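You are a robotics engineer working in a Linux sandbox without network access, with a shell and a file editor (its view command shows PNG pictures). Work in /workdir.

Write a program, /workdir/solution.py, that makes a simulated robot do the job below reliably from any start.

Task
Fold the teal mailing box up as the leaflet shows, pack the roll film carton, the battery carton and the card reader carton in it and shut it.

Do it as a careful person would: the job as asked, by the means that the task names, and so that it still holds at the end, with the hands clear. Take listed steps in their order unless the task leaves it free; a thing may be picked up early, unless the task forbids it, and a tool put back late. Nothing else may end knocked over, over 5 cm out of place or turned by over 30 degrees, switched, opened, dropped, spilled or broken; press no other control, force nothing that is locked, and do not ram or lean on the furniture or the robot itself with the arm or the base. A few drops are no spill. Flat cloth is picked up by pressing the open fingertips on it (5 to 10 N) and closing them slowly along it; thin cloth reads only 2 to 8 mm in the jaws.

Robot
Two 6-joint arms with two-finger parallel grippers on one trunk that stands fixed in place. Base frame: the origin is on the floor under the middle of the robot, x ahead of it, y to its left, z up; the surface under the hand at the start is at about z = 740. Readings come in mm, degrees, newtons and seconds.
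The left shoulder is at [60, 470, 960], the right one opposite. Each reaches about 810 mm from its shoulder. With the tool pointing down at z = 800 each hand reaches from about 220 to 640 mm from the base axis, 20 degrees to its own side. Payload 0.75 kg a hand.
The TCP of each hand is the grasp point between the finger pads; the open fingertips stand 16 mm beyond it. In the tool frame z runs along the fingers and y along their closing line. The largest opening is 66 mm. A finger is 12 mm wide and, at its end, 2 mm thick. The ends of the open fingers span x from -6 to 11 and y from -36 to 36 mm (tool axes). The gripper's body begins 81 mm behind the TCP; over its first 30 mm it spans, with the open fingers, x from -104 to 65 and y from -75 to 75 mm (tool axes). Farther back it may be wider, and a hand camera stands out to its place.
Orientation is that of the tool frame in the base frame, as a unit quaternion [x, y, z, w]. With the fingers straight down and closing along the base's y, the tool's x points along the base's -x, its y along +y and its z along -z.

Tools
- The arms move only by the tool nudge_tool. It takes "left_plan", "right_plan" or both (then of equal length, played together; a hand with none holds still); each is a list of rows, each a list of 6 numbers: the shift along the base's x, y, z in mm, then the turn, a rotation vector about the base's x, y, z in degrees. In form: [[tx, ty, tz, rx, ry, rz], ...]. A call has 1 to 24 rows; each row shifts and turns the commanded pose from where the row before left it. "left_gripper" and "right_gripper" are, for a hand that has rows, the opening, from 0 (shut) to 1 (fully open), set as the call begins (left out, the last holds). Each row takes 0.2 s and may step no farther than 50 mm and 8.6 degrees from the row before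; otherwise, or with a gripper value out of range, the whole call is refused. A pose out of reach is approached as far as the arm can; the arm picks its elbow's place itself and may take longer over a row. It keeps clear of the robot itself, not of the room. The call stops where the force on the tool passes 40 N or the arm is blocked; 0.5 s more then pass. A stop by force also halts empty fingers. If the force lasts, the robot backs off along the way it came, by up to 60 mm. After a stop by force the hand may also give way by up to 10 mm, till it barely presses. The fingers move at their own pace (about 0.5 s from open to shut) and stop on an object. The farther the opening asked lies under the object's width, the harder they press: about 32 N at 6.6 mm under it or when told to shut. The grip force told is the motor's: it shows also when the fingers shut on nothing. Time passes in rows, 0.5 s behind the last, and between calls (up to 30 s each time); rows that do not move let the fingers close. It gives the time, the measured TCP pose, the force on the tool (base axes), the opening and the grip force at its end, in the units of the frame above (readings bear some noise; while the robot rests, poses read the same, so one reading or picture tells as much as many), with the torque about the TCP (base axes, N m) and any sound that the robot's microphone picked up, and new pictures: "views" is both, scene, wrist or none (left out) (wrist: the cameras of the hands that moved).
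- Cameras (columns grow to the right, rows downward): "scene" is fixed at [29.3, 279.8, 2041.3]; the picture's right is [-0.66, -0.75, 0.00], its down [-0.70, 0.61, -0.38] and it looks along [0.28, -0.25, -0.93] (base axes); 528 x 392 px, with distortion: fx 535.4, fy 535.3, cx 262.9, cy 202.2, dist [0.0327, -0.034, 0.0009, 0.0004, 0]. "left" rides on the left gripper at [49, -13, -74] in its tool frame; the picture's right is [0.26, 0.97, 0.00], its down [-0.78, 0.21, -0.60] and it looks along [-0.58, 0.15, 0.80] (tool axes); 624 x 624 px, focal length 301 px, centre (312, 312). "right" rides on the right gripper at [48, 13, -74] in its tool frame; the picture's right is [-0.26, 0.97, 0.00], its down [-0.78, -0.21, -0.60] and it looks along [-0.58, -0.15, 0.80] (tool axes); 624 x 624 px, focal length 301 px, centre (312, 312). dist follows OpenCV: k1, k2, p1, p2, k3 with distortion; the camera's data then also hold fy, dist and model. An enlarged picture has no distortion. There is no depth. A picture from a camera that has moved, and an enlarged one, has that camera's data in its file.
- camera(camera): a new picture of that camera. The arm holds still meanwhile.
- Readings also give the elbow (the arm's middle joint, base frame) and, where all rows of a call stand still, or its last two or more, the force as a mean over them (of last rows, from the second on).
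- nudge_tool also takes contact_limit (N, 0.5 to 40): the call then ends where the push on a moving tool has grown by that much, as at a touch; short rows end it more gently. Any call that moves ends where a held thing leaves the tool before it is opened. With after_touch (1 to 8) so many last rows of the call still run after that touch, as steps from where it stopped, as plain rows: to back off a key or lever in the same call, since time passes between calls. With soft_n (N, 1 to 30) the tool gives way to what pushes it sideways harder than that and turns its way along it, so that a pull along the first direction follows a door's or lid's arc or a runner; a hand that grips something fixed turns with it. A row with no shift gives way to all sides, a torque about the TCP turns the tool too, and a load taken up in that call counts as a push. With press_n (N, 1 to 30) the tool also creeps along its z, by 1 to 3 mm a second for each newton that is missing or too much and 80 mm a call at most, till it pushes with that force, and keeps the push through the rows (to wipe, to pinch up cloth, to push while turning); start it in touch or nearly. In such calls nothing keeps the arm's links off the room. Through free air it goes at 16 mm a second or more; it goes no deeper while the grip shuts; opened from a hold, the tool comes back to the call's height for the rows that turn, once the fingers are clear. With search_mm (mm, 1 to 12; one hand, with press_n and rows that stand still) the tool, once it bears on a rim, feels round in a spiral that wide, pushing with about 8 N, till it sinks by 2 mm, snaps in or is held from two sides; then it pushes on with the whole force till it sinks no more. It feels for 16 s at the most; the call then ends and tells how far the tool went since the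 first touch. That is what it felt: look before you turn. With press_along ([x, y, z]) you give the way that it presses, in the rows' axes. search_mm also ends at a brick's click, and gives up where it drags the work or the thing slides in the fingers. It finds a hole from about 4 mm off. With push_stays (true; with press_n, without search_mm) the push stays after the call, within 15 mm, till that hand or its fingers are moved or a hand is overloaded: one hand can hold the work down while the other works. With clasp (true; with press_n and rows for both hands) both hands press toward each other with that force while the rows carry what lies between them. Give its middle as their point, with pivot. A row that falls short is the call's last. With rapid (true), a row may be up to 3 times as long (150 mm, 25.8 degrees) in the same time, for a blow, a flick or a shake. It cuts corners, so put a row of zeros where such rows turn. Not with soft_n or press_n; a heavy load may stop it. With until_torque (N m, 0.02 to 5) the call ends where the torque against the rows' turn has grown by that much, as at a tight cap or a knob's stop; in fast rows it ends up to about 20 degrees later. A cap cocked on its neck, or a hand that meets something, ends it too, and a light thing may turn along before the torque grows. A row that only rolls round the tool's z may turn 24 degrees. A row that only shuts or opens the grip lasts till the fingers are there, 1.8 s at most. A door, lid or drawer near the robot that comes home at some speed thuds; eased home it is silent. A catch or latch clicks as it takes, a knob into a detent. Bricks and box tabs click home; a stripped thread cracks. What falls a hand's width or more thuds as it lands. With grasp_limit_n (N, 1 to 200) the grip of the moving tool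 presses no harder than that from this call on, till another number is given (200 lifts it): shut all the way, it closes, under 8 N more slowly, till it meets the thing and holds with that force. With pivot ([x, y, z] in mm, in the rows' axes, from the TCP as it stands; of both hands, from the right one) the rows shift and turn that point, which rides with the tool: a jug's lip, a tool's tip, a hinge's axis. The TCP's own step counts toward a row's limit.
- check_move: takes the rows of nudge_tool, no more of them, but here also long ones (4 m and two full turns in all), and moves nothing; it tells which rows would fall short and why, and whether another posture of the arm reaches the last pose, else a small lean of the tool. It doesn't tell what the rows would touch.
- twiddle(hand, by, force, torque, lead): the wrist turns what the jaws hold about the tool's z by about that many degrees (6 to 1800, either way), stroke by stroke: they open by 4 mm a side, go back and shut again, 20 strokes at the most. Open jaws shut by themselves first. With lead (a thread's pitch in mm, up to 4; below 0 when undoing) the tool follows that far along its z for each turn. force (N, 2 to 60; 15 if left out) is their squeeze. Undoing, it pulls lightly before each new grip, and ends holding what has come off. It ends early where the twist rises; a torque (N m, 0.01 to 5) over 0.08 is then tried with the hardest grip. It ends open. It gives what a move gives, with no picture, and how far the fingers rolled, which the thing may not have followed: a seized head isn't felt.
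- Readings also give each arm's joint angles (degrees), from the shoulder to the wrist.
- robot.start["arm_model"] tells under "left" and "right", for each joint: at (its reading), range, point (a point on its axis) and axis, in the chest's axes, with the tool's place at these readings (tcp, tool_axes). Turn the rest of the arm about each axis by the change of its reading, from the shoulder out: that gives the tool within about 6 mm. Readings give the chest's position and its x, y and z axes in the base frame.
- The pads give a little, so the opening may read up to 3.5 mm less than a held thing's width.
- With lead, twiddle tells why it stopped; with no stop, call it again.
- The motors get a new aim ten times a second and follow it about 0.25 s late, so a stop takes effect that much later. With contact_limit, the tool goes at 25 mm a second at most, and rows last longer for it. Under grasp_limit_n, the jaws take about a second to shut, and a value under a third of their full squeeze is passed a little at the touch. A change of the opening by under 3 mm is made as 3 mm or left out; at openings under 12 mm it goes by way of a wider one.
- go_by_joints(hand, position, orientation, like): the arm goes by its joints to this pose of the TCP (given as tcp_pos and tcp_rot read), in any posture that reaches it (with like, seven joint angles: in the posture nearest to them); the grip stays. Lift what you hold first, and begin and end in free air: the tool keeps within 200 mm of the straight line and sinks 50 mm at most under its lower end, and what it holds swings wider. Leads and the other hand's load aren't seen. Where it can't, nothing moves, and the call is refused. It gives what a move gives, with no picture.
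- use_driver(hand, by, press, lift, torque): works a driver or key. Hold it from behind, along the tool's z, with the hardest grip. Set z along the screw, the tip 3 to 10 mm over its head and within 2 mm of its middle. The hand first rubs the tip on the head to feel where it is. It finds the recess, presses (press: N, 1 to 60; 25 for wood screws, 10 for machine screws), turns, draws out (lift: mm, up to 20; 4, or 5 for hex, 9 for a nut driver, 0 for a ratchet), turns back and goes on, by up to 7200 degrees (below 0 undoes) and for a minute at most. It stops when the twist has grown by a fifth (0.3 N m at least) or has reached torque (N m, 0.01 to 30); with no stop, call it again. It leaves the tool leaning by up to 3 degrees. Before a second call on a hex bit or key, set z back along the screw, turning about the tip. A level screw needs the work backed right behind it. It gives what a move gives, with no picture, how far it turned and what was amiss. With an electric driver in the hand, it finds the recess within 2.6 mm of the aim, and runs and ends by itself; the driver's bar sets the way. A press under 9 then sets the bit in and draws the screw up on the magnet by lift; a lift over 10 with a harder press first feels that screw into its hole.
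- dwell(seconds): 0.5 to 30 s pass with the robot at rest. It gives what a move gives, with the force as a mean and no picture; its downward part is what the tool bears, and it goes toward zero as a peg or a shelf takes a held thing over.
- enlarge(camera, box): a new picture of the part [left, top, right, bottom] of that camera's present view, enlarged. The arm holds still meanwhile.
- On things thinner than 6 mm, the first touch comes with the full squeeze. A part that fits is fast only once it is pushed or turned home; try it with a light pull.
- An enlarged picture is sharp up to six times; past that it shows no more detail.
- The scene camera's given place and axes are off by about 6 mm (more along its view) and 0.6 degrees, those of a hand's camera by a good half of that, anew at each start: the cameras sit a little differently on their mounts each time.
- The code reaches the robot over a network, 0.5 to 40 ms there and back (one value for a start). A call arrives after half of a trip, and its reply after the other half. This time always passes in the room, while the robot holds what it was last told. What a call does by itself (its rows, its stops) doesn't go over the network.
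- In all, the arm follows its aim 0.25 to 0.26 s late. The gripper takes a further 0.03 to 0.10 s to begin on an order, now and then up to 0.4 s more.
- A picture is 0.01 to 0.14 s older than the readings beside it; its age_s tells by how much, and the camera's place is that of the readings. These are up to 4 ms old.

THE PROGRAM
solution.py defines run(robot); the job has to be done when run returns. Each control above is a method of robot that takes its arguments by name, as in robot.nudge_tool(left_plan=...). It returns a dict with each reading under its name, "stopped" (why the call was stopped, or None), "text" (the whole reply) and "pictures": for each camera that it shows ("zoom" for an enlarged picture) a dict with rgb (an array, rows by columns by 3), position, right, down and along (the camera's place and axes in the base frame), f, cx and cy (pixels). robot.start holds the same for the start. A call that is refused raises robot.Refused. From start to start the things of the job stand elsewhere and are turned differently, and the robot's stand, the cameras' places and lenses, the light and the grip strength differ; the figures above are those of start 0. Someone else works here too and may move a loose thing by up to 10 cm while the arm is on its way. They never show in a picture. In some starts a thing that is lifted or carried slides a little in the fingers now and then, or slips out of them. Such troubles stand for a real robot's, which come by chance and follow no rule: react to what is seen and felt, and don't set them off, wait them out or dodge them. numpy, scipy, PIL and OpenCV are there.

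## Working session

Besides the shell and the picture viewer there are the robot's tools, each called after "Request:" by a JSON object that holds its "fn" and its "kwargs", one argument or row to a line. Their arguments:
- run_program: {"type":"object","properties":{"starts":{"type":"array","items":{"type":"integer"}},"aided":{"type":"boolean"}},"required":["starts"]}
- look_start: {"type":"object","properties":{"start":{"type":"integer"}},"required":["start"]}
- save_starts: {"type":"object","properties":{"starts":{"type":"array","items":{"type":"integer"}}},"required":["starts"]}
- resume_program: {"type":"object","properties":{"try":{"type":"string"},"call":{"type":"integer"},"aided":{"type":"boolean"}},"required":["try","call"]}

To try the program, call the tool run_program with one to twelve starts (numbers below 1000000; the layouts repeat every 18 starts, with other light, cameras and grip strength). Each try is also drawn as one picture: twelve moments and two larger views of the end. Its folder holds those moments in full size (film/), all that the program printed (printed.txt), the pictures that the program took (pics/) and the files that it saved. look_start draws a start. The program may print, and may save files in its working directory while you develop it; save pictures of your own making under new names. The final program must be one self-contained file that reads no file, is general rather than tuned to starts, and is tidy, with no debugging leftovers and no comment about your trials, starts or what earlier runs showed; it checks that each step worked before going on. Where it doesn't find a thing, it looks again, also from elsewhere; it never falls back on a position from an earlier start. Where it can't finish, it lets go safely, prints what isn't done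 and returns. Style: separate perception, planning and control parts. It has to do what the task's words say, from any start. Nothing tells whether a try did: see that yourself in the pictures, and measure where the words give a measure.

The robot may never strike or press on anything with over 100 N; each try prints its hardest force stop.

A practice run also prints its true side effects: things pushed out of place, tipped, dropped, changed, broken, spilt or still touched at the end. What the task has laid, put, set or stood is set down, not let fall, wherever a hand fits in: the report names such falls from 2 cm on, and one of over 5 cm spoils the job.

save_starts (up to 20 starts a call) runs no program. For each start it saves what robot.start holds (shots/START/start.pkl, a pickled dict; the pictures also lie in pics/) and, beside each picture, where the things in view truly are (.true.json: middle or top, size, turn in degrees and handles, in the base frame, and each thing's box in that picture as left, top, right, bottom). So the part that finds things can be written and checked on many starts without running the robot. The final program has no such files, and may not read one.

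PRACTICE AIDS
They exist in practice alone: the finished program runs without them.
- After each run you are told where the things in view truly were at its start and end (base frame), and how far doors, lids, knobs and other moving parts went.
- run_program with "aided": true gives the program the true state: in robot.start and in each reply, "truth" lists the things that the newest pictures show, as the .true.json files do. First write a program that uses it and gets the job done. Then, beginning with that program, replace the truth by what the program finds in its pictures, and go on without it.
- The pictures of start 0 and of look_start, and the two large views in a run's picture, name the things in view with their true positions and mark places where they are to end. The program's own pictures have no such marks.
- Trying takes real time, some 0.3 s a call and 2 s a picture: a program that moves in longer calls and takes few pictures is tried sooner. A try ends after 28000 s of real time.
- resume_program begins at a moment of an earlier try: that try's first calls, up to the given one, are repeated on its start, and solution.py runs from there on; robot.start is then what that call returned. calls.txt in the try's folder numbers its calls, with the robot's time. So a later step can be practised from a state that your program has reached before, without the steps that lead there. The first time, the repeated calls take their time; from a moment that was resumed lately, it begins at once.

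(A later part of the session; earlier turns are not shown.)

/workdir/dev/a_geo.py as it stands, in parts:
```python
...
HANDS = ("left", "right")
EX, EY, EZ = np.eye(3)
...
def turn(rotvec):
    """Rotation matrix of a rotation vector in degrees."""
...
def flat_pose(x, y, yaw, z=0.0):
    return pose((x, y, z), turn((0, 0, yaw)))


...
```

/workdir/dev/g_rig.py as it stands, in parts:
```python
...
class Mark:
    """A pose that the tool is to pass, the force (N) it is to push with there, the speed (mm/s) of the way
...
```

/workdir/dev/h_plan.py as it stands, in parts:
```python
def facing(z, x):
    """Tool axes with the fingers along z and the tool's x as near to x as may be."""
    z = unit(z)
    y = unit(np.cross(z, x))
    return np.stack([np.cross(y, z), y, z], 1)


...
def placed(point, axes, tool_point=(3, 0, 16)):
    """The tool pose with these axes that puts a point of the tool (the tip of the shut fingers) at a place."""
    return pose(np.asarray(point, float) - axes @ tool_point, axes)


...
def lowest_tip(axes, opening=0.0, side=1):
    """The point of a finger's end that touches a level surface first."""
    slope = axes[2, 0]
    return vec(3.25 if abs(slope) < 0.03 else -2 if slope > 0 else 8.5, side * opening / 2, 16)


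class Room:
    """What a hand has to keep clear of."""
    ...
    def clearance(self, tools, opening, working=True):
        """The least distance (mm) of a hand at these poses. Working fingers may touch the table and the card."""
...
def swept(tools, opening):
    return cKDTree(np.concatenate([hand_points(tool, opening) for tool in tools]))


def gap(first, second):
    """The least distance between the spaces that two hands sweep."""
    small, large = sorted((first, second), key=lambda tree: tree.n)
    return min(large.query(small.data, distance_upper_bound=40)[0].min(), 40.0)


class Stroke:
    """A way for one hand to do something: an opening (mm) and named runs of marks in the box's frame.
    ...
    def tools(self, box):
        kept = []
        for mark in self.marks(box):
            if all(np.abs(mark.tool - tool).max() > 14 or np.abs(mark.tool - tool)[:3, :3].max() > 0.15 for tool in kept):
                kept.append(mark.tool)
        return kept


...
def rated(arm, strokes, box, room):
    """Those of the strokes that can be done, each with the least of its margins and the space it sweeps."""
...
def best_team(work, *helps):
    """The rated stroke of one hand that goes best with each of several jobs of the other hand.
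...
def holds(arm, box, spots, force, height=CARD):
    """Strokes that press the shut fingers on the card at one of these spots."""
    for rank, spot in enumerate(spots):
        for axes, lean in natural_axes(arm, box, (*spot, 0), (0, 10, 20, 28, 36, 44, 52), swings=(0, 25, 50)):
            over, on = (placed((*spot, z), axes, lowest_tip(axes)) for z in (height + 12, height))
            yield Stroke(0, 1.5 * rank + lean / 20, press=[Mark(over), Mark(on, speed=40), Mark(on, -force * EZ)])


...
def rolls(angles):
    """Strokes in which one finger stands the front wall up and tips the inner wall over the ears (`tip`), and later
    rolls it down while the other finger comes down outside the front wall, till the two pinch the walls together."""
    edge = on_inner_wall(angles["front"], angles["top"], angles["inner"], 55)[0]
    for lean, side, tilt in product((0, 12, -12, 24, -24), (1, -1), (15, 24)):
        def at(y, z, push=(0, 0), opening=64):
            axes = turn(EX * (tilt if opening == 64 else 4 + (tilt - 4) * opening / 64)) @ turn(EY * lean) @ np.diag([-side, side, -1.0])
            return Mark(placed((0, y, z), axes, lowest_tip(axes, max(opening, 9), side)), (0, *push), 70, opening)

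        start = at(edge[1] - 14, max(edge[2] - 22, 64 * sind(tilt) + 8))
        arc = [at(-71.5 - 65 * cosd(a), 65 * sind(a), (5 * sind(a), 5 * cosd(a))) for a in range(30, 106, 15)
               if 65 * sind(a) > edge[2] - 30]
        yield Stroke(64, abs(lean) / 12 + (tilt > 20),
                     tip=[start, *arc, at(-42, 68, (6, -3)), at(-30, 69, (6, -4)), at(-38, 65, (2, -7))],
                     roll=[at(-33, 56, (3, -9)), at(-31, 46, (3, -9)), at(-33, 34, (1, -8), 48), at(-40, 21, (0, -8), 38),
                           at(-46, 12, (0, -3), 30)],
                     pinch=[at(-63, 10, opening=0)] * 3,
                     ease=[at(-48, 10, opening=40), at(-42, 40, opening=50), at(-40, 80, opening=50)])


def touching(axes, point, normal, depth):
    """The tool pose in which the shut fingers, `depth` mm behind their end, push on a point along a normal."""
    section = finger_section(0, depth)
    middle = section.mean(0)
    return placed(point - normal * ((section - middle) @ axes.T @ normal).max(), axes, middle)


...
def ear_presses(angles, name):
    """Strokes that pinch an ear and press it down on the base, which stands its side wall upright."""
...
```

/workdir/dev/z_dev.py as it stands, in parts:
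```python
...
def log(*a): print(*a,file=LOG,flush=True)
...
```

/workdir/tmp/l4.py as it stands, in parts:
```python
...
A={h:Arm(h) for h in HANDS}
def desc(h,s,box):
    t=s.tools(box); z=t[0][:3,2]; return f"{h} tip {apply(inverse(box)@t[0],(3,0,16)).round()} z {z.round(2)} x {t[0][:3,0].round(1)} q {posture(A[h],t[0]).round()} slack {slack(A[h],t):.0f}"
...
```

```bash
cd /workdir
cat dev/d_see.py dev/e_find.py dev/i_job.py; ls runs/031_start5 runs/031_start5/film
```

```text
class Picture:
    """One picture, free of distortion, with the colour measures that the search for edges needs."""

    def __init__(self, data):
        rgb = np.ascontiguousarray(data["rgb"])
        self.f, self.cx, self.cy = data["f"], data["cx"] - 0.5, data["cy"] - 0.5
        if data.get("dist") is not None:
            matrix = np.array([[self.f, 0, self.cx], [0, self.f, self.cy], [0, 0, 1]])
            rgb = cv2.undistort(rgb, matrix, np.array(data["dist"], float))
        axes = np.stack([data["right"], data["down"], data["along"]], 1)
        self.told_pose = pose(data["position"], Rotation.from_matrix(axes).as_matrix())
        self.rgb = rgb
        self.height, self.width = rgb.shape[:2]
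        smooth = cv2.GaussianBlur(rgb.astype(np.float32), (0, 0), 0.7)
        r, g, b = cv2.split(smooth)
        self.grey = (r + g + b) / 3
        self.chroma = (g + b) / 2 - r
        self.tealness = self.chroma / (self.grey + 12)
        self.teal = self.tealness > 0.25
        self.card_grey = np.percentile(self.grey[self.teal], 70) if self.teal.any() else 100.0
        dark = (self.tealness < 0.2) & (self.grey < 0.95 * self.card_grey)
        bulk = cv2.morphologyEx(dark.astype(np.uint8), cv2.MORPH_OPEN, disc(6))
        self.hidden = cv2.dilate(bulk, disc(3)) > 0

    def project(self, camera, points):
        p = apply(inverse(camera), points)
        depth = np.maximum(p[..., 2], 1e-3)
        return np.stack([self.cx + self.f * p[..., 0] / depth, self.cy + self.f * p[..., 1] / depth], -1)

    def onto_level(self, camera, pixels, z):
        """Where the rays through these pixels meet the level z."""
        pixels = np.asarray(pixels, float)
        rays = np.stack([(pixels[..., 0] - self.cx) / self.f, (pixels[..., 1] - self.cy) / self.f,
                         np.ones(pixels.shape[:-1])], -1) @ camera[:3, :3].T
        return camera[:3, 3] + rays * ((z - camera[2, 3]) / rays[..., 2:])

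    def holds(self, pixels, border=3):
        return ((pixels[..., 0] > border) & (pixels[..., 0] < self.width - 1 - border)
                & (pixels[..., 1] > border) & (pixels[..., 1] < self.height - 1 - border))

    @staticmethod
    def sample(image, pixels):
        grid = np.atleast_2d(pixels[..., 0]).astype(np.float32), np.atleast_2d(pixels[..., 1]).astype(np.float32)
        values = cv2.remap(image.astype(np.float32), *grid, cv2.INTER_LINEAR, borderMode=cv2.BORDER_REPLICATE)
        return values.reshape(pixels.shape[:-1])


def disc(radius):
    return cv2.getStructuringElement(cv2.MORPH_ELLIPSE, (2 * radius + 1, 2 * radius + 1))


def first_card(poses, eye, points):
    """For the rays from the eye through the points: the fraction of the way at which each meets card first."""
    nearest = np.full(len(points), np.inf)
    for name, m in poses.items():
        back = inverse(m)
        e, p = apply(back, eye), apply(back, points)
        face = CARD if e[2] > CARD / 2 else 0.0
        s = (face - e[2]) / (p[:, 2] - e[2] + 1e-9)
        at = e[:2] + s[:, None] * (p[:, :2] - e[:2])
        outline = PANELS[name][3]
        near = np.flatnonzero((s > 0) & (at > outline.min(0)).all(1) & (at < outline.max(0)).all(1))
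        hit = inside(outline, at[near])
        for slot in SLOTS if name == "base" else []:
            hit &= ~inside(slot, at[near])
        nearest[near[hit]] = np.minimum(nearest[near[hit]], s[near[hit]])
    return nearest


def visible_edges(picture, camera, box, angles):
    """The points of the cut edges in view: panel, point on the flat blank, outward normal in the picture,
    and whether the card's colour ends there (else more card lies behind)."""
    poses = {name: box @ m for name, m in panel_poses(angles).items()}
    eye = camera[:3, 3]
    names, local, world, along, outward, rim = [], [], [], [], [], []
    for name, (points, normals) in EDGES.items():
        m = poses[name]
        e = apply(inverse(m), eye)
        p = np.c_[points, np.full(len(points), CARD if e[2] > CARD / 2 else 0.0)]
        n = np.c_[normals, np.zeros(len(points))]
        distance = np.linalg.norm(e - p, axis=1)
        keep = abs(e[2] - CARD / 2) / distance > 0.06
        names += [name] * keep.sum()
        local.append(p[keep])
        world.append(apply(m, p[keep]))
        outward.append(n[keep] @ m[:3, :3].T)
        along.append(np.cross(n[keep], EZ) @ m[:3, :3].T)
        rim.append((((e - p) * n).sum(1) / distance * CARD * picture.f / distance)[keep])
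    names = np.array(names)
    local, world, along, outward, rim = map(np.concatenate, (local, world, along, outward, rim))
    pixels = picture.project(camera, world)
    tangent = picture.project(camera, world + 0.1 * along) - pixels
    normal = np.c_[tangent[:, 1], -tangent[:, 0]] / (np.linalg.norm(tangent, axis=1)[:, None] + 1e-9)
    normal *= np.sign(((picture.project(camera, world + 0.1 * outward) - pixels) * normal).sum(1))[:, None]
    depth = apply(inverse(camera), world)[:, 2]
    keep = picture.holds(pixels) & (depth > 20)
    names, local, world, normal, rim, depth = (a[keep] for a in (names, local, world, normal, rim, depth))
    keep = first_card(poses, eye, world) > 1 - 1.5 / depth
    beyond = world + (normal @ camera[:3, :2].T) * (2.5 * depth / picture.f)[:, None]
    ends = (rim > 1.5) | np.isinf(first_card(poses, eye, beyond))
    return names[keep], local[keep], normal[keep], ends[keep]


def edge_candidates(picture, pixels, normal, ends, reach, count=3):
    """Offsets along the normals (px) at which the card's face seems to end; NaN where there is none."""
    steps = np.arange(-reach - 3, reach + 4)
    line = pixels[:, None] + steps[None, :, None] * normal[:, None]
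    side = np.c_[normal[:, 1], -normal[:, 0]][:, None]
    chroma, grey, tealness = (sum(picture.sample(image, line + k * side) for k in (-1.5, 0, 1.5)) / 3
                              for image in (picture.chroma, picture.grey, picture.tealness))
    blocked = (picture.sample(picture.hidden, line) > 0) | ~picture.holds(line, 1)
    fall = (chroma[:, 1:-3] - chroma[:, 3:-1]) / (np.maximum(chroma[:, :-4], 0) + 10)
    step = np.abs(grey[:, 1:-3] - grey[:, 3:-1]) / (grey[:, 2:-2] + 10)
    valid = (tealness[:, :-4] > 0.25) & ~blocked[:, 2:-2] & ~blocked[:, 4:]
    sharp = np.where(ends[:, None], chroma[:, 1:-3] - chroma[:, 3:-1], np.abs(grey[:, 1:-3] - grey[:, 3:-1]))
    score = np.where(ends[:, None], fall / 0.16, np.where(tealness[:, 4:] > 0.25, step / 0.07, 0))
    left, middle, right = sharp[:, :-2], sharp[:, 1:-1], sharp[:, 2:]
    peak = (middle >= left) & (middle > right) & valid[:, 1:-1] & (score[:, 1:-1] > 1)
    offset = steps[3:-3] + np.clip(0.5 * (left - right) / np.minimum(left - 2 * middle + right, -1e-6), -0.5, 0.5)
    order = np.argsort(np.where(peak, np.abs(offset), np.inf), 1)[:, :count]
    return np.take_along_axis(np.where(peak, offset, np.nan), order, 1)


def ancestors(name):
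    return [] if name == "base" else [name] + ancestors(PANELS[name][0])


class Fit:
    """Fits the card's model to a picture. The unknowns are a shift and turn of the camera (in its own axes),
    a shift and turn of the box (in its own axes), and the angles of the creases."""

    def __init__(self, picture, camera, box, angles, spread):
        self.picture, self.start = picture, (camera, box, dict(angles))
        self.prior = np.linalg.inv(spread + 1e-8 * np.eye(len(spread)))
        self.x = np.zeros(12 + len(CREASES))
        self.information = np.zeros_like(self.prior)

    def state(self):
        camera, box, angles = self.start
        x = self.x
        return (camera @ pose(x[:3], turn(x[3:6])), box @ pose(x[6:9], turn(x[9:12])),
                {name: angles.get(name, 0.0) + x[12 + i] for i, name in enumerate(CREASES)})

    def linearise(self, names, local, normal):
        camera, box, angles = self.state()
        poses = {name: box @ m for name, m in panel_poses(angles).items()}
        world = np.zeros_like(local)
        for name in set(names):
            world[names == name] = apply(poses[name], local[names == name])
        p = apply(inverse(camera), world)
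        pull = np.c_[normal, -(normal * p[:, :2]).sum(1) / p[:, 2]] * (self.picture.f / p[:, 2:])
        pull_world = pull @ camera[:3, :3].T
        jacobian = np.zeros((len(p), len(self.x)))
        jacobian[:, :3] = -pull
        jacobian[:, 3:6] = -np.radians(np.cross(p, pull))
        jacobian[:, 6:9] = pull_world @ box[:3, :3]
        jacobian[:, 9:12] = np.radians(np.cross(world - box[:3, 3], pull_world) @ box[:3, :3])
        for name in set(names):
            rows = names == name
            for crease in ancestors(name):
                _, point, axis, _ = PANELS[crease]
                arm = world[rows] - apply(poses[crease], point)
                jacobian[rows, 12 + CREASES.index(crease)] = np.radians(
                    np.cross(arm, pull_world[rows]) @ (poses[crease][:3, :3] @ axis))
        return self.picture.project(camera, world), jacobian

    def run(self, reaches=(16, 8, 4)):
        for reach in reaches:
            names, local, normal, ends = visible_edges(self.picture, *self.state())
            self.names, self.matched, self.shown = names, np.zeros(len(names), bool), np.zeros(len(names), bool)
            if len(names) < 10:
                return self
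            origin, _ = self.linearise(names, local, normal)
            found = edge_candidates(self.picture, origin, normal, ends, reach)
            for scale in reach * vec(0.6, 0.45, 0.3, 0.25):
                pixels, jacobian = self.linearise(names, local, normal)
                misses = np.nan_to_num(found - ((pixels - origin) * normal).sum(1)[:, None], nan=1e3)
                miss = misses[np.arange(len(misses)), np.abs(misses).argmin(1)]
                weight = np.where(ends, 1.0, 0.5) / (1 + (miss / scale) ** 2) ** 2 / (1.0 + scale) ** 2
                self.information = jacobian.T @ (weight[:, None] * jacobian)
                self.x += np.linalg.solve(self.information + self.prior,
                                          jacobian.T @ (weight * miss) - self.prior @ self.x)
            self.pixels, self.miss, self.ends = pixels, miss, ends
            self.shown = self.picture.sample(self.picture.hidden, pixels) == 0
            self.matched = (np.abs(miss) < 1.5) & self.shown
        return self

    def spread(self):
        return np.linalg.inv(self.information + self.prior)

    def share(self, *panels):
        """The share of the edges in plain view that were found where the model has them."""
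        rows = self.shown & (np.isin(self.names, panels) if panels else True)
        return (self.matched & rows).sum() / max(rows.sum(), 8)


def silhouette(picture, camera, box, angles, origin, scale, size):
    """The card as the camera sees it, drawn on a map of the table."""
    mask = np.zeros((size, size), np.uint8)
    eye = camera[:3, 3]
    for name, m in panel_poses(angles).items():
        outline = PANELS[name][3]
        p = apply(box @ m, np.c_[outline, np.full(len(outline), CARD / 2)])
        p = eye + (p - eye) * (box[2, 3] - eye[2]) / (p[:, 2:] - eye[2])
        cv2.fillPoly(mask, [np.round((p[:, 1::-1] - origin[::-1]) / scale * 16).astype(np.int32)], 1, shift=4)
    return mask


def table_map(picture, camera, image, z, low, high, scale):
    """An image resampled onto the level z; rows run along x and columns along y. Also tells what is in view."""
    x, y = np.meshgrid(np.arange(low[0], high[0], scale), np.arange(low[1], high[1], scale), indexing="ij")
    points = np.stack([x, y, np.full(x.shape, z)], -1)
    pixels = picture.project(camera, points).astype(np.float32)
    values = cv2.remap(image.astype(np.float32), pixels[..., 0], pixels[..., 1], cv2.INTER_LINEAR)
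    return values, picture.holds(pixels, 0)


def search_box(picture, camera, angles, z, yaws, scale=4.0, half=400.0):
    """The pose on the table at which the card's silhouette covers the teal in the picture best."""
    low, high = vec(150, -250) - half, vec(650, 450) + half
    evidence = np.where(picture.teal, 1.0, np.where(picture.hidden, 0.0, -1.0))
    evidence, in_view = table_map(picture, camera, evidence, z, low, high, scale)
    evidence *= in_view
    middle, best = vec(380, 100), (-np.inf, None)
    for yaw in yaws:
        shape = silhouette(picture, camera, flat_pose(*middle, yaw, z), angles, middle - half, scale,
                           int(2 * half / scale))
        template = 2.0 * shape - cv2.dilate(shape, disc(4))
        _, score, _, (column, row) = cv2.minMaxLoc(
            cv2.matchTemplate(evidence, template.astype(np.float32), cv2.TM_CCORR))
        if score > best[0]:
            best = score, flat_pose(*(low + half + scale * vec(row, column)), yaw, z)
    return best[1]


def spread_of(camera=(0, 0), box=(0, 0), lift=(0, 0), **angles):
    """Covariance for a Fit from the deviations of the camera (mm, degrees), of the box along the table,
    of the box off the table, and of the creases."""
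    sigma = np.r_[[camera[0]] * 3, [camera[1]] * 3, box[0], box[0], lift[0], lift[1], lift[1], box[1],
                  [angles.get(name, 0.0) for name in CREASES]]
    return np.diag(sigma ** 2)


def nominal_mount(hand):
    s = -1 if hand == "left" else 1
    axes = np.array([[-0.2562 * s, 0.9666, 0], [-0.776, -0.206 * s, -0.596], [-0.5763, -0.1526 * s, 0.8028]])
    return pose((48.8, 12.85 * s, -73.05), Rotation.from_matrix(axes.T).as_matrix())


class ArmModel:
    """How an arm and its camera truly stand for given joint readings."""

    PRIOR = np.r_[0.7, 0.5, 0.5, 3, 3, 3, [3] * 3, [0.3] * 3, 3, 3, 1.5]

    def __init__(self, hand, errors=np.zeros(15)):
        self.errors = errors
        self.offset = errors[:6]
        self.mount = nominal_mount(hand) @ pose(errors[6:9], turn(errors[9:12]))
        self.kin = Kinematics(hand)
        self.kin.shoulder = self.kin.shoulder + errors[12:]

    def camera(self, readings):
        return self.kin.forward(readings + self.offset) @ self.mount


def calibrate(sightings, box):
    """Fits both arms' errors and the blank's pose to sightings (hand, joint readings, camera pose in the
    blank's frame, its covariance). Returns the arms' models, the blank's pose and each sighting's misfit."""
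    noise = np.diag(vec(0.3, 0.3, 0.3, 0.07, 0.07, 0.07) ** 2)
    weights = [np.linalg.cholesky(np.linalg.inv(0.1 * s[3] + noise)).T for s in sightings]
    prior = np.r_[ArmModel.PRIOR, ArmModel.PRIOR, 15, 15, 2, 3]

    def unpack(x):
        models = {hand: ArmModel(hand, x[15 * i:15 * i + 15]) for i, hand in enumerate(HANDS)}
        return models, box @ pose(x[30:33], turn(EZ * x[33]))

    def misfits(x):
        models, blank = unpack(x)
        gaps = [inverse(blank @ seen) @ models[hand].camera(readings) for hand, readings, seen, _ in sightings]
        return np.array([w @ np.r_[gap[:3, 3], rotvec(gap)] for w, gap in zip(weights, gaps)])

    x = least_squares(lambda x: np.r_[misfits(x).ravel(), x / prior], np.zeros(len(prior)), x_scale=prior,
                      loss="soft_l1", f_scale=2.0, ftol=1e-4).x
    return *unpack(x), np.linalg.norm(misfits(x), axis=1)


class Job:
    def __init__(self, robot):
        self.rig = Rig(robot)
        self.arms = self.rig.arms
        self.scene = Picture(robot.start["pictures"]["scene"]).told_pose
        self.box = None
        self.angles = dict.fromkeys(CREASES, 0.0)

    def corners(self, margin=0.0):
        points = np.concatenate([apply(self.box @ m, np.c_[PANELS[name][3], np.zeros(len(PANELS[name][3]))])
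                                 for name, m in panel_poses(self.angles).items()])
        return np.concatenate([points + margin * vec(x, y, 0) for x in (-1, 1) for y in (-1, 1)])

    def find_blank(self):
        whole = self.rig.picture("scene")
        self.box = search_box(whole, self.scene, self.angles, TABLE_Z, range(0, 360, 4))
        picture = self.rig.close_up(self.scene, self.corners(15))
        fit = Fit(picture, self.scene, self.box, {}, spread_of(camera=(6, 0.6), box=(5, 2))).run((24, 12, 6, 4))
        show(fit, "blank")
        self.box = fit.state()[1]
        return fit

    def survey(self):
        for hand, arm in self.arms.items():
            self.rig.jump(hand, parked(arm))
        overview = self.find_blank()
        sightings = []
        for hand, arm in self.arms.items():
            errors = np.eye(4)
            for i, q in enumerate(survey_postures(arm, self.box)):
                self.rig.play({hand: arm.swing(q)}, rest=2, views="wrist")
                picture = Picture(self.rig.reply["pictures"][hand])
                guess = arm.model.camera(arm.readings)
                fit = Fit(picture, guess @ errors, self.box, {}, spread_of(camera=(8, 4))).run((40, 30, 16, 8, 4))
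                show(fit, hand)
                if fit.share() > 0.7:
                    errors = inverse(guess) @ fit.state()[0]
                    sightings.append((hand, arm.readings, inverse(self.box) @ fit.state()[0], fit.spread()[:6, :6]))
            self.rig.play({hand: arm.swing(parked(arm))})
        models, box, misfit = calibrate(sightings, self.box)
        log('misfit', misfit, [m.errors for m in models.values()], box[:3, 3], yaw_of(box))
        for hand, arm in self.arms.items():
            arm.model = models[hand]
        self.box = box
        guess = box @ inverse(overview.state()[1]) @ overview.state()[0]
        self.scene = Fit(overview.picture, guess, box, {}, spread_of(camera=(6, 0.6))).run((6, 4)).state()[0]

    def look(self, camera="scene", reaches=(20, 10, 5, 4), slack=(6, 3), **loose):
        if camera == "scene":
            picture, where, sure = self.rig.close_up(self.scene, self.corners(15)), self.scene, (0.1, 0.01)
        else:
            arm = self.arms[camera]
            picture, where, sure = self.rig.picture(camera), arm.model.camera(arm.readings), (0.5, 0.15)
        spread = spread_of(camera=sure, box=slack, lift=(0.3, 0.2), **{**dict.fromkeys(CREASES, 1.5), **loose})
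        fit = Fit(picture, where, self.box, self.angles, spread).run(reaches)
        _, box, self.angles = fit.state()
        self.box = flat_pose(*box[:2, 3], yaw_of(box), self.box[2, 3])
        show(fit, camera)
        return fit


runs/031_start5:
calls.txt
film
film.png
log.pkl
log.txt
printed.txt
solution.py

runs/031_start5/film:
00_422s.png
01_422s.png
02_422s.png
03_444s.png
04_444s.png
05_444s.png
06_444s.png
07_444s.png
08_444s.png
09_455s.png
10_455s.png
11_455s.png
```

View /workdir/runs/031_start5/film.png

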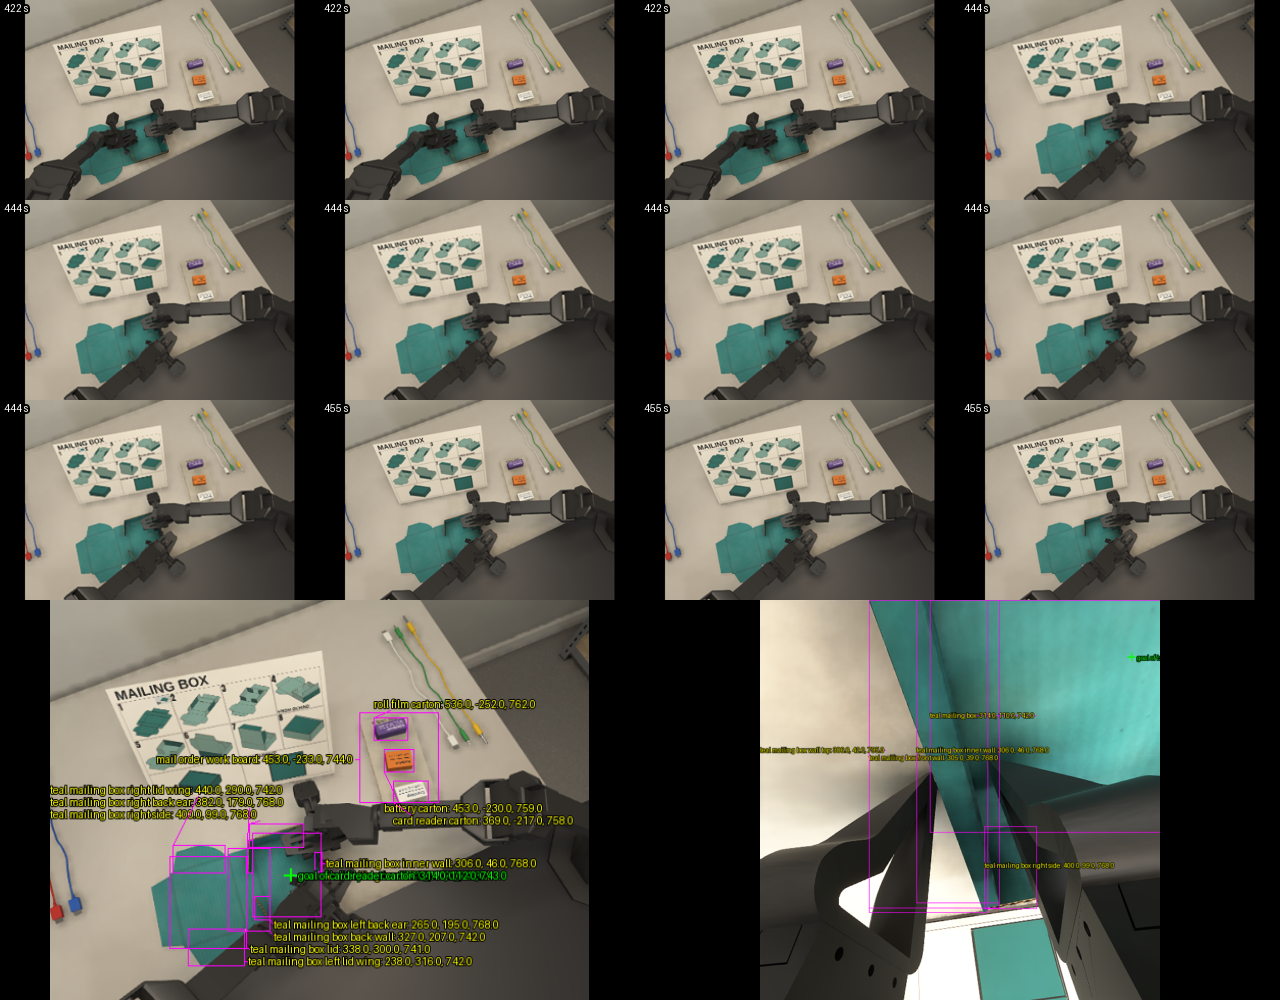

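```bash
cd /workdir && python3 -c "
import pickle
C=pickle.load(open('runs/031_start5/log.pkl','rb'))
for n,k,r,_ in C:
    if 'click' in r['text']: print({a:b for a,b in r.items() if a not in('truth','text')}); print(r['text'][:900])
"; cat dev/off.py dev/viz.py tmp/l4.py dev/m2.py; cat tile.py
```

```text
{'stopped': None, 't': 442.9, 'left_tcp_pos': [231.5, 54.5, 812.8], 'left_tcp_rot': [0.959, 0.225, 0.023, 0.169], 'left_force': [0.4, 0.2, 26.8], 'left_mean force': [1.21, -3.09, 26.49], 'left_torque': [-0.42, -0.49, -0.07], 'left_opening': 0.0, 'left_gripper_force': 16.5, 'left_joint angles': [67.3, 22.7, 0.0, 112.6, 1.2, 25.0, -87.3], 'left_elbow': [125.9, 313.0, 1213.8], 'right_tcp_pos': [335.1, 33.1, 762.8], 'right_tcp_rot': [0.012, 1.0, 0.002, 0.011], 'right_force': [-2.5, 0.8, 9.3], 'right_mean force': [-1.93, 1.12, 9.39], 'right_torque': [-0.22, 0.14, -0.07], 'right_opening': 9.0, 'right_gripper_force': 13.1, 'right_joint angles': [61.7, 59.0, 0.0, 50.6, -1.0, 69.5, 63.4], 'right_elbow': [196.9, -217.0, 1063.0], "left joints allow a turn about the tool's z of": [90.0, -100.0], 'chest position': [-0.2, -0.0, 960.0], 'chest axes': [[1.0, 0.0, 0.0003], [0.0, 1.0, 0.0], [-0.0003, 0.0, 1.0]], 'heard': 'click, click', 'pictures': {}}
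t: 442.9
left_tcp_pos: [231.5, 54.5, 812.8]
left_tcp_rot: [0.959, 0.225, 0.023, 0.169]
left_force: [0.4, 0.2, 26.8]
left_mean force: [1.21, -3.09, 26.49]
left_torque: [-0.42, -0.49, -0.07]
left_opening: 0.0
left_gripper_force: 16.5
left_joint angles: [67.3, 22.7, 0.0, 112.6, 1.2, 25.0, -87.3]
left_elbow: [125.9, 313.0, 1213.8]
right_tcp_pos: [335.1, 33.1, 762.8]
right_tcp_rot: [0.012, 1.0, 0.002, 0.011]
right_force: [-2.5, 0.8, 9.3]
right_mean force: [-1.93, 1.12, 9.39]
right_torque: [-0.22, 0.14, -0.07]
right_opening: 9.0
right_gripper_force: 13.1
right_joint angles: [61.7, 59.0, 0.0, 50.6, -1.0, 69.5, 63.4]
right_elbow: [196.9, -217.0, 1063.0]
left joints allow a turn about the tool's z of: [90.0, -100.0]
chest position: [-0.2, -0.0, 960.0]
chest axes: [[1.0, 0.0, 0.0003], [0.0, 1.0, 0.0], [-0.0003, 0.0, 1.0]]
heard: click, click
import glob,time,pickle,sys
exec(''.join(open(f).read() for f in sorted(glob.glob('/workdir/dev/[a-y]_*.py'))+['/workdir/dev/viz.py']))
def rundir(run): return sorted(glob.glob('/workdir/runs/'+('' if run=='last' else run)+'*'))[-1]
def loadlog(run): return pickle.load(open(rundir(run)+'/log.pkl','rb'))
def pic(p):
    p=dict(p); p['rgb']=cv2.imdecode(p['rgb'],1); return Picture(p)
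def meas(r,h): return pose(r[h+'_tcp_pos'],Rotation.from_quat(r[h+'_tcp_rot']).as_matrix())
def joints(r,h):
    a=Arm(h); a.update(r); return a.readings
def draw_fit(fit,scale=1):
    m=cv2.resize(fit.picture.rgb[:,:,::-1],None,fx=scale,fy=scale).copy()
    if hasattr(fit,'pixels'):
      for p,ok,sh,e in zip(fit.pixels,fit.matched,fit.shown,fit.ends):
        cv2.circle(m,tuple(int(round(x*16)) for x in (p+.5)*scale-.5),20,((0,255,0) if e else (0,255,255)) if ok else ((0,0,255) if sh else (255,0,0)),-1,cv2.LINE_AA,4)
    return m
def tile(I,cols,S,fn='/workdir/tmp/t.png'):
    I=[cv2.resize(m,(S,int(m.shape[0]*S/m.shape[1])),interpolation=cv2.INTER_AREA) for m in I]
    rows=[]
    for i in range(0,len(I),cols):
        H=max(m.shape[0] for m in I[i:i+cols]); c=np.zeros((H,S*cols,3),np.uint8)
        for j,m in enumerate(I[i:i+cols]): c[:m.shape[0],j*S:(j+1)*S]=m
        rows.append(c)
    cv2.imwrite(fn,np.vstack(rows))
def load_pic(path):
    import json
    c=json.load(open(path[:-4]+'.json')); c['rgb']=cv2.imread(path)[:,:,::-1]; return c
np.set_printoptions(precision=1,suppress=True,linewidth=220)
exec(open('dev/off.py').read())
A={h:Arm(h) for h in HANDS}
def desc(h,s,box):
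    t=s.tools(box); z=t[0][:3,2]; return f"{h} tip {apply(inverse(box)@t[0],(3,0,16)).round()} z {z.round(2)} x {t[0][:3,0].round(1)} q {posture(A[h],t[0]).round()} slack {slack(A[h],t):.0f}"
def test(title,box,angles,work,spots,force=25,hands=HANDS):
    t0=time.time(); room=Room(box,angles)
    for h in hands:
        o=HANDS[1-HANDS.index(h)]
        W=rated(A[h],work(A[h]),box,room); H=rated(A[o],holds(A[o],box,spots,force),box,room)
        w,a,b=best_pair(W,H)
        print(title,h,len(W),len(H),'worth %.1f'%w,'%.1fs'%(time.time()-t0))
        if a: print('   ',desc(h,a,box),'clear %.0f'%room.clearance(a.tools(box),a.opening),'gap %.0f'%gap(swept(a.tools(box),a.opening),swept(b.tools(box),0))); print('   ',desc(o,b,box))
if __name__=='__main__':
    test('sideR',flat_pose(315,175,0,740),{},lambda a:scoops({},'sideR',53.3,(0,-25,25,-45,45),150),[(0,-45),(0,45)])
    an=dict(sideR=68)
    test('sideL',flat_pose(385,175,0,740),an,lambda a:scoops(an,'sideL',53.3,(0,-25,25,-45,45),150),[(0,-45),(0,45)])
    an=dict(sideR=68,sideL=68); box=flat_pose(370,175,0,740)
    for e in ('earFL','earFR','earBL','earBR'):
        test(e,box,an,lambda a:ear_pushes(a,box,an,e),[(0,-45),(0,45),(0,-100),(0,100),(0,-150),(0,160)],hands=('left',))
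        print(next(ear_pushes(A['left'],box,an,e)).marks(np.eye(4))[1].tool[:3,3])
def main(job):
    name='sideL'; spots = [(0, -45), (0, 45), (40, -45)]
    hand, stroke, holding = job.team(lambda arm: scoops(job.angles, name, 53.3, (0, -25, 25, -45, 45), 150), spots, 30)
    job.hold(job.other(hand), holding); job.reach(hand,stroke)
    T=stroke.runs['scoop'][0].tool; axes=T[:3,:3]; a=job.arms[hand]
    pt=lowest_tip(axes,56,-np.sign(T[0,1])); F=crease_frame(job.angles,name); out=F[:3,1]; L=53.3
    at=lambda an,r,lift=-1.5: placed(on_arc(F,an,r,25,lift),axes,pt)
    for down,inw,n in ((5,9,3),(12,9,3),(12,14,3),(12,14,1),(12,18,3),(18,14,3),(12,6,3)):
        mv(job,hand,[Mark(at(0,L+7,10)),Mark(at(0,L+4,-2.5),speed=50),Mark(at(0,L,-2.5),-down*EZ),Mark(at(0,L,-2.5),-down*EZ-(inw+0.5*down)*out)],rest=2)
        p0=where(job,hand,pt); o0=a.opening; f0=a.force@job.box[:3,:3]
        mv(job,hand,[Mark(at(0,L,-2.5),-2*EZ-inw*out)]+[Mark(at(x,L),-inw*out) for x in np.linspace(0,12,n+1)[1:]],rest=0)
        p1=where(job,hand,pt); t1=now(name); o1=a.opening; f1=a.force@job.box[:3,:3]
        job.rig.call('dwell',seconds=1); p2=where(job,hand,pt); t2=now(name)
        log(down,inw,n,'start',p0,o0,f0,'lift',p1,t1,o1,f1,'slip %.1f'%(p1[2]-p0[2]-L*sind(t1)),'later %.1f'%(p2[2]-p0[2]-L*sind(t2)),tstr())
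        mv(job,hand,[Mark(at(6,L+12))],rest=0)
import sys,cv2,numpy as np,glob,os
# usage: tile.py run cols size names...
run=sorted(glob.glob('/workdir/runs/*'))[-1] if sys.argv[1]=='last' else glob.glob('/workdir/runs/'+sys.argv[1]+'*')[0]
cols=int(sys.argv[2]); S=int(sys.argv[3]); F=[]
for n in sys.argv[4:]:
    F+=sorted(glob.glob(run+'/'+(n if '/' in n or n.endswith('g') else 'pics/'+n+'*.png')))
I=[cv2.imread(f) for f in F]
I=[cv2.resize(m,(S,int(m.shape[0]*S/m.shape[1])),interpolation=cv2.INTER_AREA) for m in I]
rows=[]
for i in range(0,len(I),cols):
    H=max(m.shape[0] for m in I[i:i+cols]); c=np.zeros((H,S*cols,3),np.uint8)
    for j,m in enumerate(I[i:i+cols]):
        c[:m.shape[0],j*S:(j+1)*S]=m; cv2.putText(c,os.path.basename(F[i+j])[:-4],(j*S+4,16),0,0.5,(0,255,255),1,cv2.LINE_AA)
    rows.append(c)
cv2.imwrite('/workdir/tmp/t.png',np.vstack(rows)); print(run,len(F))
```

```bash
cd /workdir && cut -c1-220 runs/027_start5/log.txt; sed -n '/^def main/,$p' runs/027_start5/solution.py | cut -c1-250 | grep -v ^BLOB; cut -c1-220 runs/023_start5/log.txt
```

```text
team right 10.6
#153 hold left tip [ 1.8 40.1  3.2] err [1.5 0.1 0.2] F [-1.2 -1.6 22.4] o 0.0 TRUE [306.0, 108.0, 741.0]-6.0/0 front=20 sideL=68 sideR=69 top=11
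#155 tipped right tip [ -0.4 -65.2  61.6] err [-0.7  3.7  4.9] F [ 5.6 13.2  3. ] o 64.8 TRUE [306.0, 108.0, 741.0]-6.0/0 front=92 inner=9 sideL=72 sideR=72 top=60
#160 press left tip [-38.6  82.4  34.9] err [ 1.  -1.2  2.3] F [-7.4  5.2 18.4] o 3.6 TRUE [306.0, 108.0, 742.0]-6.0/0 front=90 inner=9 sideL=92 sideR=72 top=61
#167 press left tip [42.7 80.7 36.6] err [ 3.7 -1.   4. ] F [ 2.9 -0.9 23.6] o 3.6 TRUE [306.0, 109.0, 742.0]-6.0/0 front=89 inner=9 sideL=88 sideR=92 top=62
#172 hold left tip [ 1.2 40.8  3.2] err [0.9 0.9 0.2] F [-3.2  3.  27.1] o 0.0 TRUE [307.0, 110.0, 741.0]-7.0/0 front=88 inner=9 sideL=87 sideR=87 top=64
#176 rolled right tip [ -2.5 -57.6  11.6] err [-2.7  3.2  1.9] F [ -4.9 -12.6   4.8] o 30.0 TRUE [307.0, 110.0, 741.0]-7.0/0 front=88 inner=86 sideL=88 sideR=87 top=69
#177 pinched right tip [ -2.5 -65.7  10.3] err [-2.7  1.8  0.6] F [ -4.9 -15.3   3.2] o 10.4 TRUE [308.0, 110.0, 741.0]-7.0/0 front=90 inner=108 sideL=88 sideR=88 top=70
CHECKPOINT pinched 177
#178 -8,0,0 right tip [ -2.3 -66.8   9.7] err [-2.5  0.7 -0. ] F [ -6.5 -20.2   1.6] o 8.8 TRUE [308.0, 110.0, 741.0]-7.0/0 front=90 inner=109 sideL=88 sideR=88 top=71
#179 8,0,0 right tip [ -2.3 -64.5   9. ] err [-2.5  3.  -0.6] F [ 7.5 24.1 -7.1] o 13.6 TRUE [308.0, 110.0, 741.0]-7.0/0 front=90 inner=110 sideL=88 sideR=88 top=66
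#180 -8,0,0 right tip [ -3.4 -68.    8.6] err [-3.7 -0.5 -1. ] F [ -7.7 -22.2   0.5] o 8.8 TRUE [307.0, 109.0, 741.0]-7.0/0 front=90 inner=111 sideL=88 sideR=88 top=69
#181 8,0,0 right tip [ -3.4 -65.9   8.7] err [-3.6  1.6 -1. ] F [ 5.4 19.7 -5.1] o 13.4 TRUE [307.0, 109.0, 741.0]-7.0/0 front=90 inner=114 sideL=88 sideR=88 top=61
#182 0,0,0 right tip [ -3.6 -67.9   8.6] err [-3.8 -0.4 -1.1] F [ -6.7 -16.7   1.6] o 8.8 TRUE [307.0, 108.0, 741.0]-7.0/0 front=90 inner=114 sideL=88 sideR=88 top=66
#183 0,-12,0 right tip [ -3.  -68.2   9.2] err [-3.3 -0.7 -0.5] F [ 1.1 15.8  4. ] o 8.8 TRUE [307.0, 108.0, 741.0]-7.0/0 front=90 inner=114 sideL=88 sideR=88 top=66
#184 0,-12,8 right tip [ -3.2 -68.3   8.6] err [-3.4 -0.8 -1.1] F [  3.2  19.8 -12.9] o 8.8 TRUE [307.0, 108.0, 742.0]-7.0/0 front=90 inner=114 sideL=88 sideR=88 top=66
#185 0,-22,0 right tip [ -2.4 -69.3   9.1] err [-2.6 -1.8 -0.5] F [-1.1 15.3  2.2] o 8.6 TRUE [308.0, 107.0, 741.0]-7.0/0 front=90 inner=114 sideL=88 sideR=88 top=66
#186 0,-22,8 right tip [ -2.3 -69.3   9.1] err [-2.6 -1.8 -0.6] F [ -2.2  13.9 -13.1] o 8.6 TRUE [308.0, 107.0, 742.0]-7.0/0 front=90 inner=114 sideL=88 sideR=88 top=66
#187 0,-22,14 right tip [ -1.6 -69.3  10.2] err [-1.9 -1.8  0.6] F [  1.   24.  -14.2] o 8.8 TRUE [308.0, 107.0, 742.0]-7.0/1 front=90 inner=115 sideL=88 sideR=88 top=65
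#188 -8,-22,8 right tip [ -0.5 -70.2  13.2] err [-0.8 -2.7  3.5] F [-7.1 -6.9 -1.6] o 8.6 TRUE [309.0, 106.0, 743.0]-7.0/1 front=90 inner=115 sideL=88 sideR=88 top=65
#189 !! stops so far: 1, the hardest at 40 N
#189 !! stopped in row 7 (right hand): the force on the tool passed its limit at 40 N (the readings are from after the stop); the commanded pose is now the measured one
TROUBLE a move was cut short: stopped in row 7 (right hand): the force on the tool passed its limit at 40 N (the readings are from after the stop); the commanded pose is now the measured one
real s 99
def main(job):
    ONLY.extend(['front','top','inner','sideL','sideR'])
    job.roll_front(); cheat(job); checkpoint(job,'pinched')
    R,L=job.arms['right'],job.arms['left']; B=job.box[:3,:3]
    T=R.aimed_tool; p=apply(T,(3,0,16)); H=L.aimed_tool
    def go(tilt,fy,fz,hy=0):
        job.rig.play({'right':R.line([Mark(turn_about(p,B[:,0]*tilt)@T,B@vec(0,fy,fz),30)]),'left':L.line([Mark(H,B@vec(0,hy,-26))])},rest=2); tip(job,'right',tag=f'{tilt},{fy},{fz}')
    for t in (-8,8,-8,8,0): go(t,0,0)
    for fy,fz in ((-12,0),(-12,8),(-22,0),(-22,8),(-22,14)): go(0,fy,fz,max(0,-fy-10))
    for t in (-8,8,0): go(t,-22,8,12)
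    go(0,0,0)
team right 10.5
#134 hold left tip [-0.1 34.8  4.4] err [ 0.4 -0.5 -0.3] F [ 1.5 -1.2 25.5] o 0.0 TRUE [316.0, 167.0, 741.0]0.0/0 earFL=72 sideL=69
#137 scoop right tip [   2.1 -141.3   58.3] err [-2.9  1.8 -3.1] F [ 0.5 -5.8 -5.5] o 56.8 TRUE [316.0, 167.0, 741.0]0.0/0 front=16 inner=11 earFL=72 sideL=69 top=12
#138 fold0 right tip [   3.7 -130.2   60.2] err [-1.2 -0.7 -2.5] F [ -5.1 -19.1   4.2] o 57.2 TRUE [316.0, 167.0, 741.0]0.0/0 front=20 inner=14 earFL=72 sideL=69 top=17
#139 fold1 right tip [   3.5 -116.6   58.7] err [-1.5 -2.6 -6.5] F [ -3.3 -17.4   3.7] o 56.6 TRUE [316.0, 167.0, 741.0]0.0/0 front=23 inner=14 earFL=72 sideL=69 top=26
#140 fold2 right tip [  1.7 -98.4  56.1] err [ -3.3  -4.5 -11.4] F [ -4.1 -17.4   2. ] o 56.4 TRUE [316.0, 167.0, 741.0]0.0/0 front=34 inner=11 earFL=72 sideL=69 top=27
#141 fold3 right tip [  4.4 -78.5  45.5] err [ -0.6  -9.  -15. ] F [ -4.1 -19.7   2.6] o 56.4 TRUE [316.0, 167.0, 741.0]0.0/0 front=52 inner=4 earFL=72 sideL=69 top=18
TRUE [316.0, 167.0, 741.0]0.0/0 front=22 earFL=72 sideL=69 top=11
#144 fit scene share 0.89 n 310 box [319.  171.1 739.4] 0.8 front=22 top=11 sideL=69 earFL=73 earBL=72 sideR=70 earFR=73 earBR=74 TRUE [316.0, 167.0, 741.0]0.0/0 front=22 earFL=72 sideL=69 top=11
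lags {'left': array([-1. ,  1.7, -0. ]), 'right': array([ 0.1,  1.7, -0. ])}
#151 fit scene share 0.91 n 291 box [309.1 112.2 739.5] -5.6 front=21 top=11 sideL=69 earFL=73 earBL=72 sideR=69 earFR=73 earBR=74 TRUE [306.0, 108.0, 742.0]-6.0/0 front=20 earFL=72 sideL=68 top=11
CHECKPOINT lifted 151
team right 10.6
#153 hold left tip [ 2.5 39.   3.1] err [ 2.3 -1.   0.1] F [ 4.  -2.6 25.4] o 0.0 TRUE [306.0, 108.0, 741.0]-6.0/0 front=20 earFL=72 sideL=68 top=11
#155 fold0 right tip [   0.1 -218.2   22. ] err [-0.2  0.8  0.5] F [0.4 1.  3.5] o 64.4 TRUE [306.0, 108.0, 741.0]-6.0/0 front=20 earFL=72 sideL=68 top=11
#156 fold1 right tip [  -0.1 -145.7   47. ] err [-0.3  3.5  4.1] F [ -3.6 -13.1   5.2] o 64.0 TRUE [306.0, 108.0, 741.0]-6.0/0 front=24 inner=12 earFL=72 sideL=68 top=72
#157 fold2 right tip [  -0.2 -131.3   55.7] err [-0.4  1.7  1.3] F [ -4.  -13.2   3.6] o 64.0 TRUE [306.0, 108.0, 741.0]-6.0/0 front=38 inner=11 earFL=72 sideL=68 top=72
#158 fold3 right tip [  -0.3 -113.7   60.1] err [-0.5  0.4 -0.6] F [ -3.7 -13.8   3.3] o 64.0 TRUE [306.0, 108.0, 741.0]-6.0/0 front=53 inner=11 earFL=76 sideL=68 top=73
#159 fold4 right tip [ -0.2 -93.9  61.2] err [-0.5  0.2 -0.1] F [ -3.2 -14.3   4.2] o 64.2 TRUE [306.0, 108.0, 741.0]-6.0/0 front=71 inner=10 earFL=97 sideL=68 top=71
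#160 fold5 right tip [ -0.3 -73.9  56.7] err [-0.5  0.9  0.7] F [ -5.1 -11.9   5.8] o 64.4 TRUE [306.0, 108.0, 741.0]-6.0/0 front=89 inner=10 earFL=123 sideL=73 top=68
#161 fold6 right tip [  1.2 -61.5  53.2] err [ 0.9 -3.6  7.9] F [ -7.  -25.8  17.1] o 61.8 TRUE [306.0, 109.0, 741.0]-6.0/0 front=97 inner=9 earFL=137 sideL=79 top=66
#162 !! stops so far: 1, the hardest at 40 N
#162 !! stopped in row 2 (right hand): the force on the tool passed its limit at 40 N (the readings are from after the stop); the commanded pose is now the measured one
TROUBLE a move was cut short: stopped in row 2 (right hand): the force on the tool passed its limit at 40 N (the readings are from after the stop); the commanded pose is now the measured one
real s 99
```

```bash
cd /workdir && python3 - <<'E'
import re
s=open('dev/h_plan.py').read()
s=s.replace('''    for lean, side, tilt in product((0, 12, -12, 24, -24), (1, -1), (15, 24)):
        def at(y, z, push=(0, 0), opening=64):''','''    for along, lean, side, tilt in product((28, -28), (0, 12, -12, 24, -24), (1, -1), (15, 24)):
        def at(y, z, push=(0, 0), opening=64):''')
s=s.replace("return Mark(placed((0, y, z), axes, lowest_tip(axes, max(opening, 9), side)), (0, *push), 70, opening)","return Mark(placed((along, y, z), axes, lowest_tip(axes, max(opening, 9), side)), (0, *push), 70, opening)")
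s=s.replace('''def touching(axes''','''def strip_presses(force=31):
    """Strokes that press on the strip on top of the double front wall, the fingers' ends across it."""
    for along, lean, yaw, flip in product((-66, 66, -55, 55), (10, 20, 30, 40), (0, 25, -25), (1, -1)):
        axes = turn(EZ * yaw) @ turn(EY * lean * np.sign(along)) @ facing(-EZ, flip * EY)
        over, on = (placed((along, -67, z), axes) for z in (72, 57))
        yield Stroke(0, lean / 20 + abs(yaw) / 25 + (abs(along) > 60),
                     press=[Mark(over), Mark(on, speed=40), Mark(on, -force * EZ)])


def touching(axes''')
open('dev/h_plan.py','w').write(s)
E
cat > tmp/l8.py <<'E'
exec(open('tmp/l4.py').read().split("if __name__")[0])
an=dict(front=20,top=11,sideL=68,sideR=69,earFL=72,earFR=72,earBL=72,earBR=72)
def team(box,an,work,*helps,hands=HANDS):
    room=Room(box,an)
    for h in hands:
        t0=time.time(); o=HANDS[1-HANDS.index(h)]
        W=rated(A[h],work(A[h]),box,room)
        if not W: print(h,'none'); continue
        H=[rated(A[o],j(A[o]),box,room) for j in helps]
        w,*S=best_team(W,*H)
        print(h,len(W),[len(x) for x in H],'worth %.1f'%w,'%.1fs'%(time.time()-t0))
        if S:
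            print('   ',desc(h,S[0],box),'clear %.0f'%room.clearance(S[0].tools(box),S[0].opening))
            for s in S[1:]: print('   ',desc(o,s,box),'gap %.0f'%gap(swept(S[0].tools(box),S[0].opening),swept(s.tools(box),s.opening)))
if __name__=='__main__':
  for box in (flat_pose(310,110,-8,740),flat_pose(310,80,-8,740),flat_pose(325,100,-15,740)):
    team(box,an,lambda a:rolls(an),lambda a:holds(a,box,[(0,20),(0,40),(-30,45),(30,45)],26),lambda a:ear_presses(an,'earBL'),lambda a:ear_presses(an,'earBR'),lambda a:strip_presses(),hands=('right',))
E
python3 tmp/l8.py
```

```text
Traceback (most recent call last):
  File "/workdir/tmp/l8.py", line 17, in <module>
    team(box,an,lambda a:rolls(an),lambda a:holds(a,box,[(0,20),(0,40),(-30,45),(30,45)],26),lambda a:ear_presses(an,'earBL'),lambda a:ear_presses(an,'earBR'),lambda a:strip_presses(),hands=('right',))
    ~~~~^^^^^^^^^^^^^^^^^^^^^^^^^^^^^^^^^^^^^^^^^^^^^^^^^^^^^^^^^^^^^^^^^^^^^^^^^^^^^^^^^^^^^^^^^^^^^^^^^^^^^^^^^^^^^^^^^^^^^^^^^^^^^^^^^^^^^^^^^^^^^^^^^^^^^^^^^^^^^^^^^^^^^^^^^^^^^^^^^^^^^^^^^^^^^^^^^
  File "/workdir/tmp/l8.py", line 7, in team
    W=rated(A[h],work(A[h]),box,room)
  File "<string>", line 895, in rated
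  File "<string>", line 1058, in rolls
KeyError: 'inner'
```

```bash
cd /workdir && sed -i 's/an=dict(front=20,top=11,/an=dict(front=20,top=11,inner=0,/' tmp/l8.py && python3 tmp/l8.py
```

```text
right 23 [126, 15, 14, 50] worth 2.5 2.0s
    right tip [ -28. -220.   20.] z [ 0.   0.3 -1. ] x [ 1.  -0.1  0. ] q [  60.   25.  118.   14.   24. -124.] slack 14 clear 10
    left tip [-0. 36. 17.] z [-0.1 -0.5 -0.9] x [-0.2 -0.9  0.5] q [ 39.  28. 120.  55.  31.  70.] slack 21 gap 25
    left tip [-57.  83.  78.] z [ 0.  -0.2 -1. ] x [-1.  -0.2 -0. ] q [ 49.   8. 128.   9.  35.  52.] slack 18 gap 24
    left tip [56. 83. 77.] z [-0.2  0.1 -1. ] x [-0.9  0.4  0.2] q [40. 35. 85.  4. 74. 13.] slack 30 gap 34
    left tip [ 55. -67.  72.] z [-0.6 -0.2 -0.8] x [ 0.3 -1.   0. ] q [ 42.  60.  46.  34.  96. 147.] slack 6 gap 20
right 22 [132, 15, 15, 39] worth 3.5 1.8s
    right tip [  23. -220.   22.] z [-0.4  0.3 -0.9] x [-0.9  0.   0.4] q [ 39.  34. 103.  35.  54.  20.] slack 9 clear 24
    left tip [ 2. 36. 17.] z [ 0.1 -0.3 -0.9] x [ 0.2 -0.9  0.3] q [ 49.  27. 116.  28.  21. 126.] slack 11 gap 22
    left tip [-57.  83.  78.] z [ 0.  0. -1.] x [-1.  -0.2  0. ] q [ 55.  16. 116.   0.  49.  65.] slack 32 gap 40
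    left tip [56. 83. 77.] z [ 0.2 -0.1 -1. ] x [-0.9  0.4 -0.2] q [ 47.  22. 107.  -8.  38.  27.] slack 20 gap 22
    left tip [-55. -67.  72.] z [ 0.3 -0.1 -0.9] x [0.1 1.  0. ] q [ 76.  32.  93. -24.  50.  -8.] slack 34 gap 18
right 22 [125, 17, 7, 40] worth 3.5 1.8s
    right tip [  23. -220.   22.] z [-0.3  0.3 -0.9] x [-0.9  0.1  0.4] q [ 42.  34. 105.  38.  49.  27.] slack 7 clear 24
    left tip [ 0. 16. 17.] z [-0.1 -0.5 -0.9] x [-0.2 -0.9  0.5] q [ 41.  31. 112.  50.  33.  77.] slack 23 gap 20
    left tip [-57.  83.  78.] z [ 0.  0. -1.] x [-1.  -0.1  0. ] q [ 50.  16. 116.   0.  48.  52.] slack 32 gap 40
    left tip [56. 83. 77.] z [ 0.2 -0.1 -1. ] x [-0.8  0.5 -0.2] q [ 43.  23. 105.  -4.  38.  13.] slack 20 gap 22
    left tip [-55. -67.  72.] z [ 0.3 -0.1 -0.9] x [0.3 1.  0. ] q [ 73.  27. 102. -25.  43. -15.] slack 31 gap 18
```

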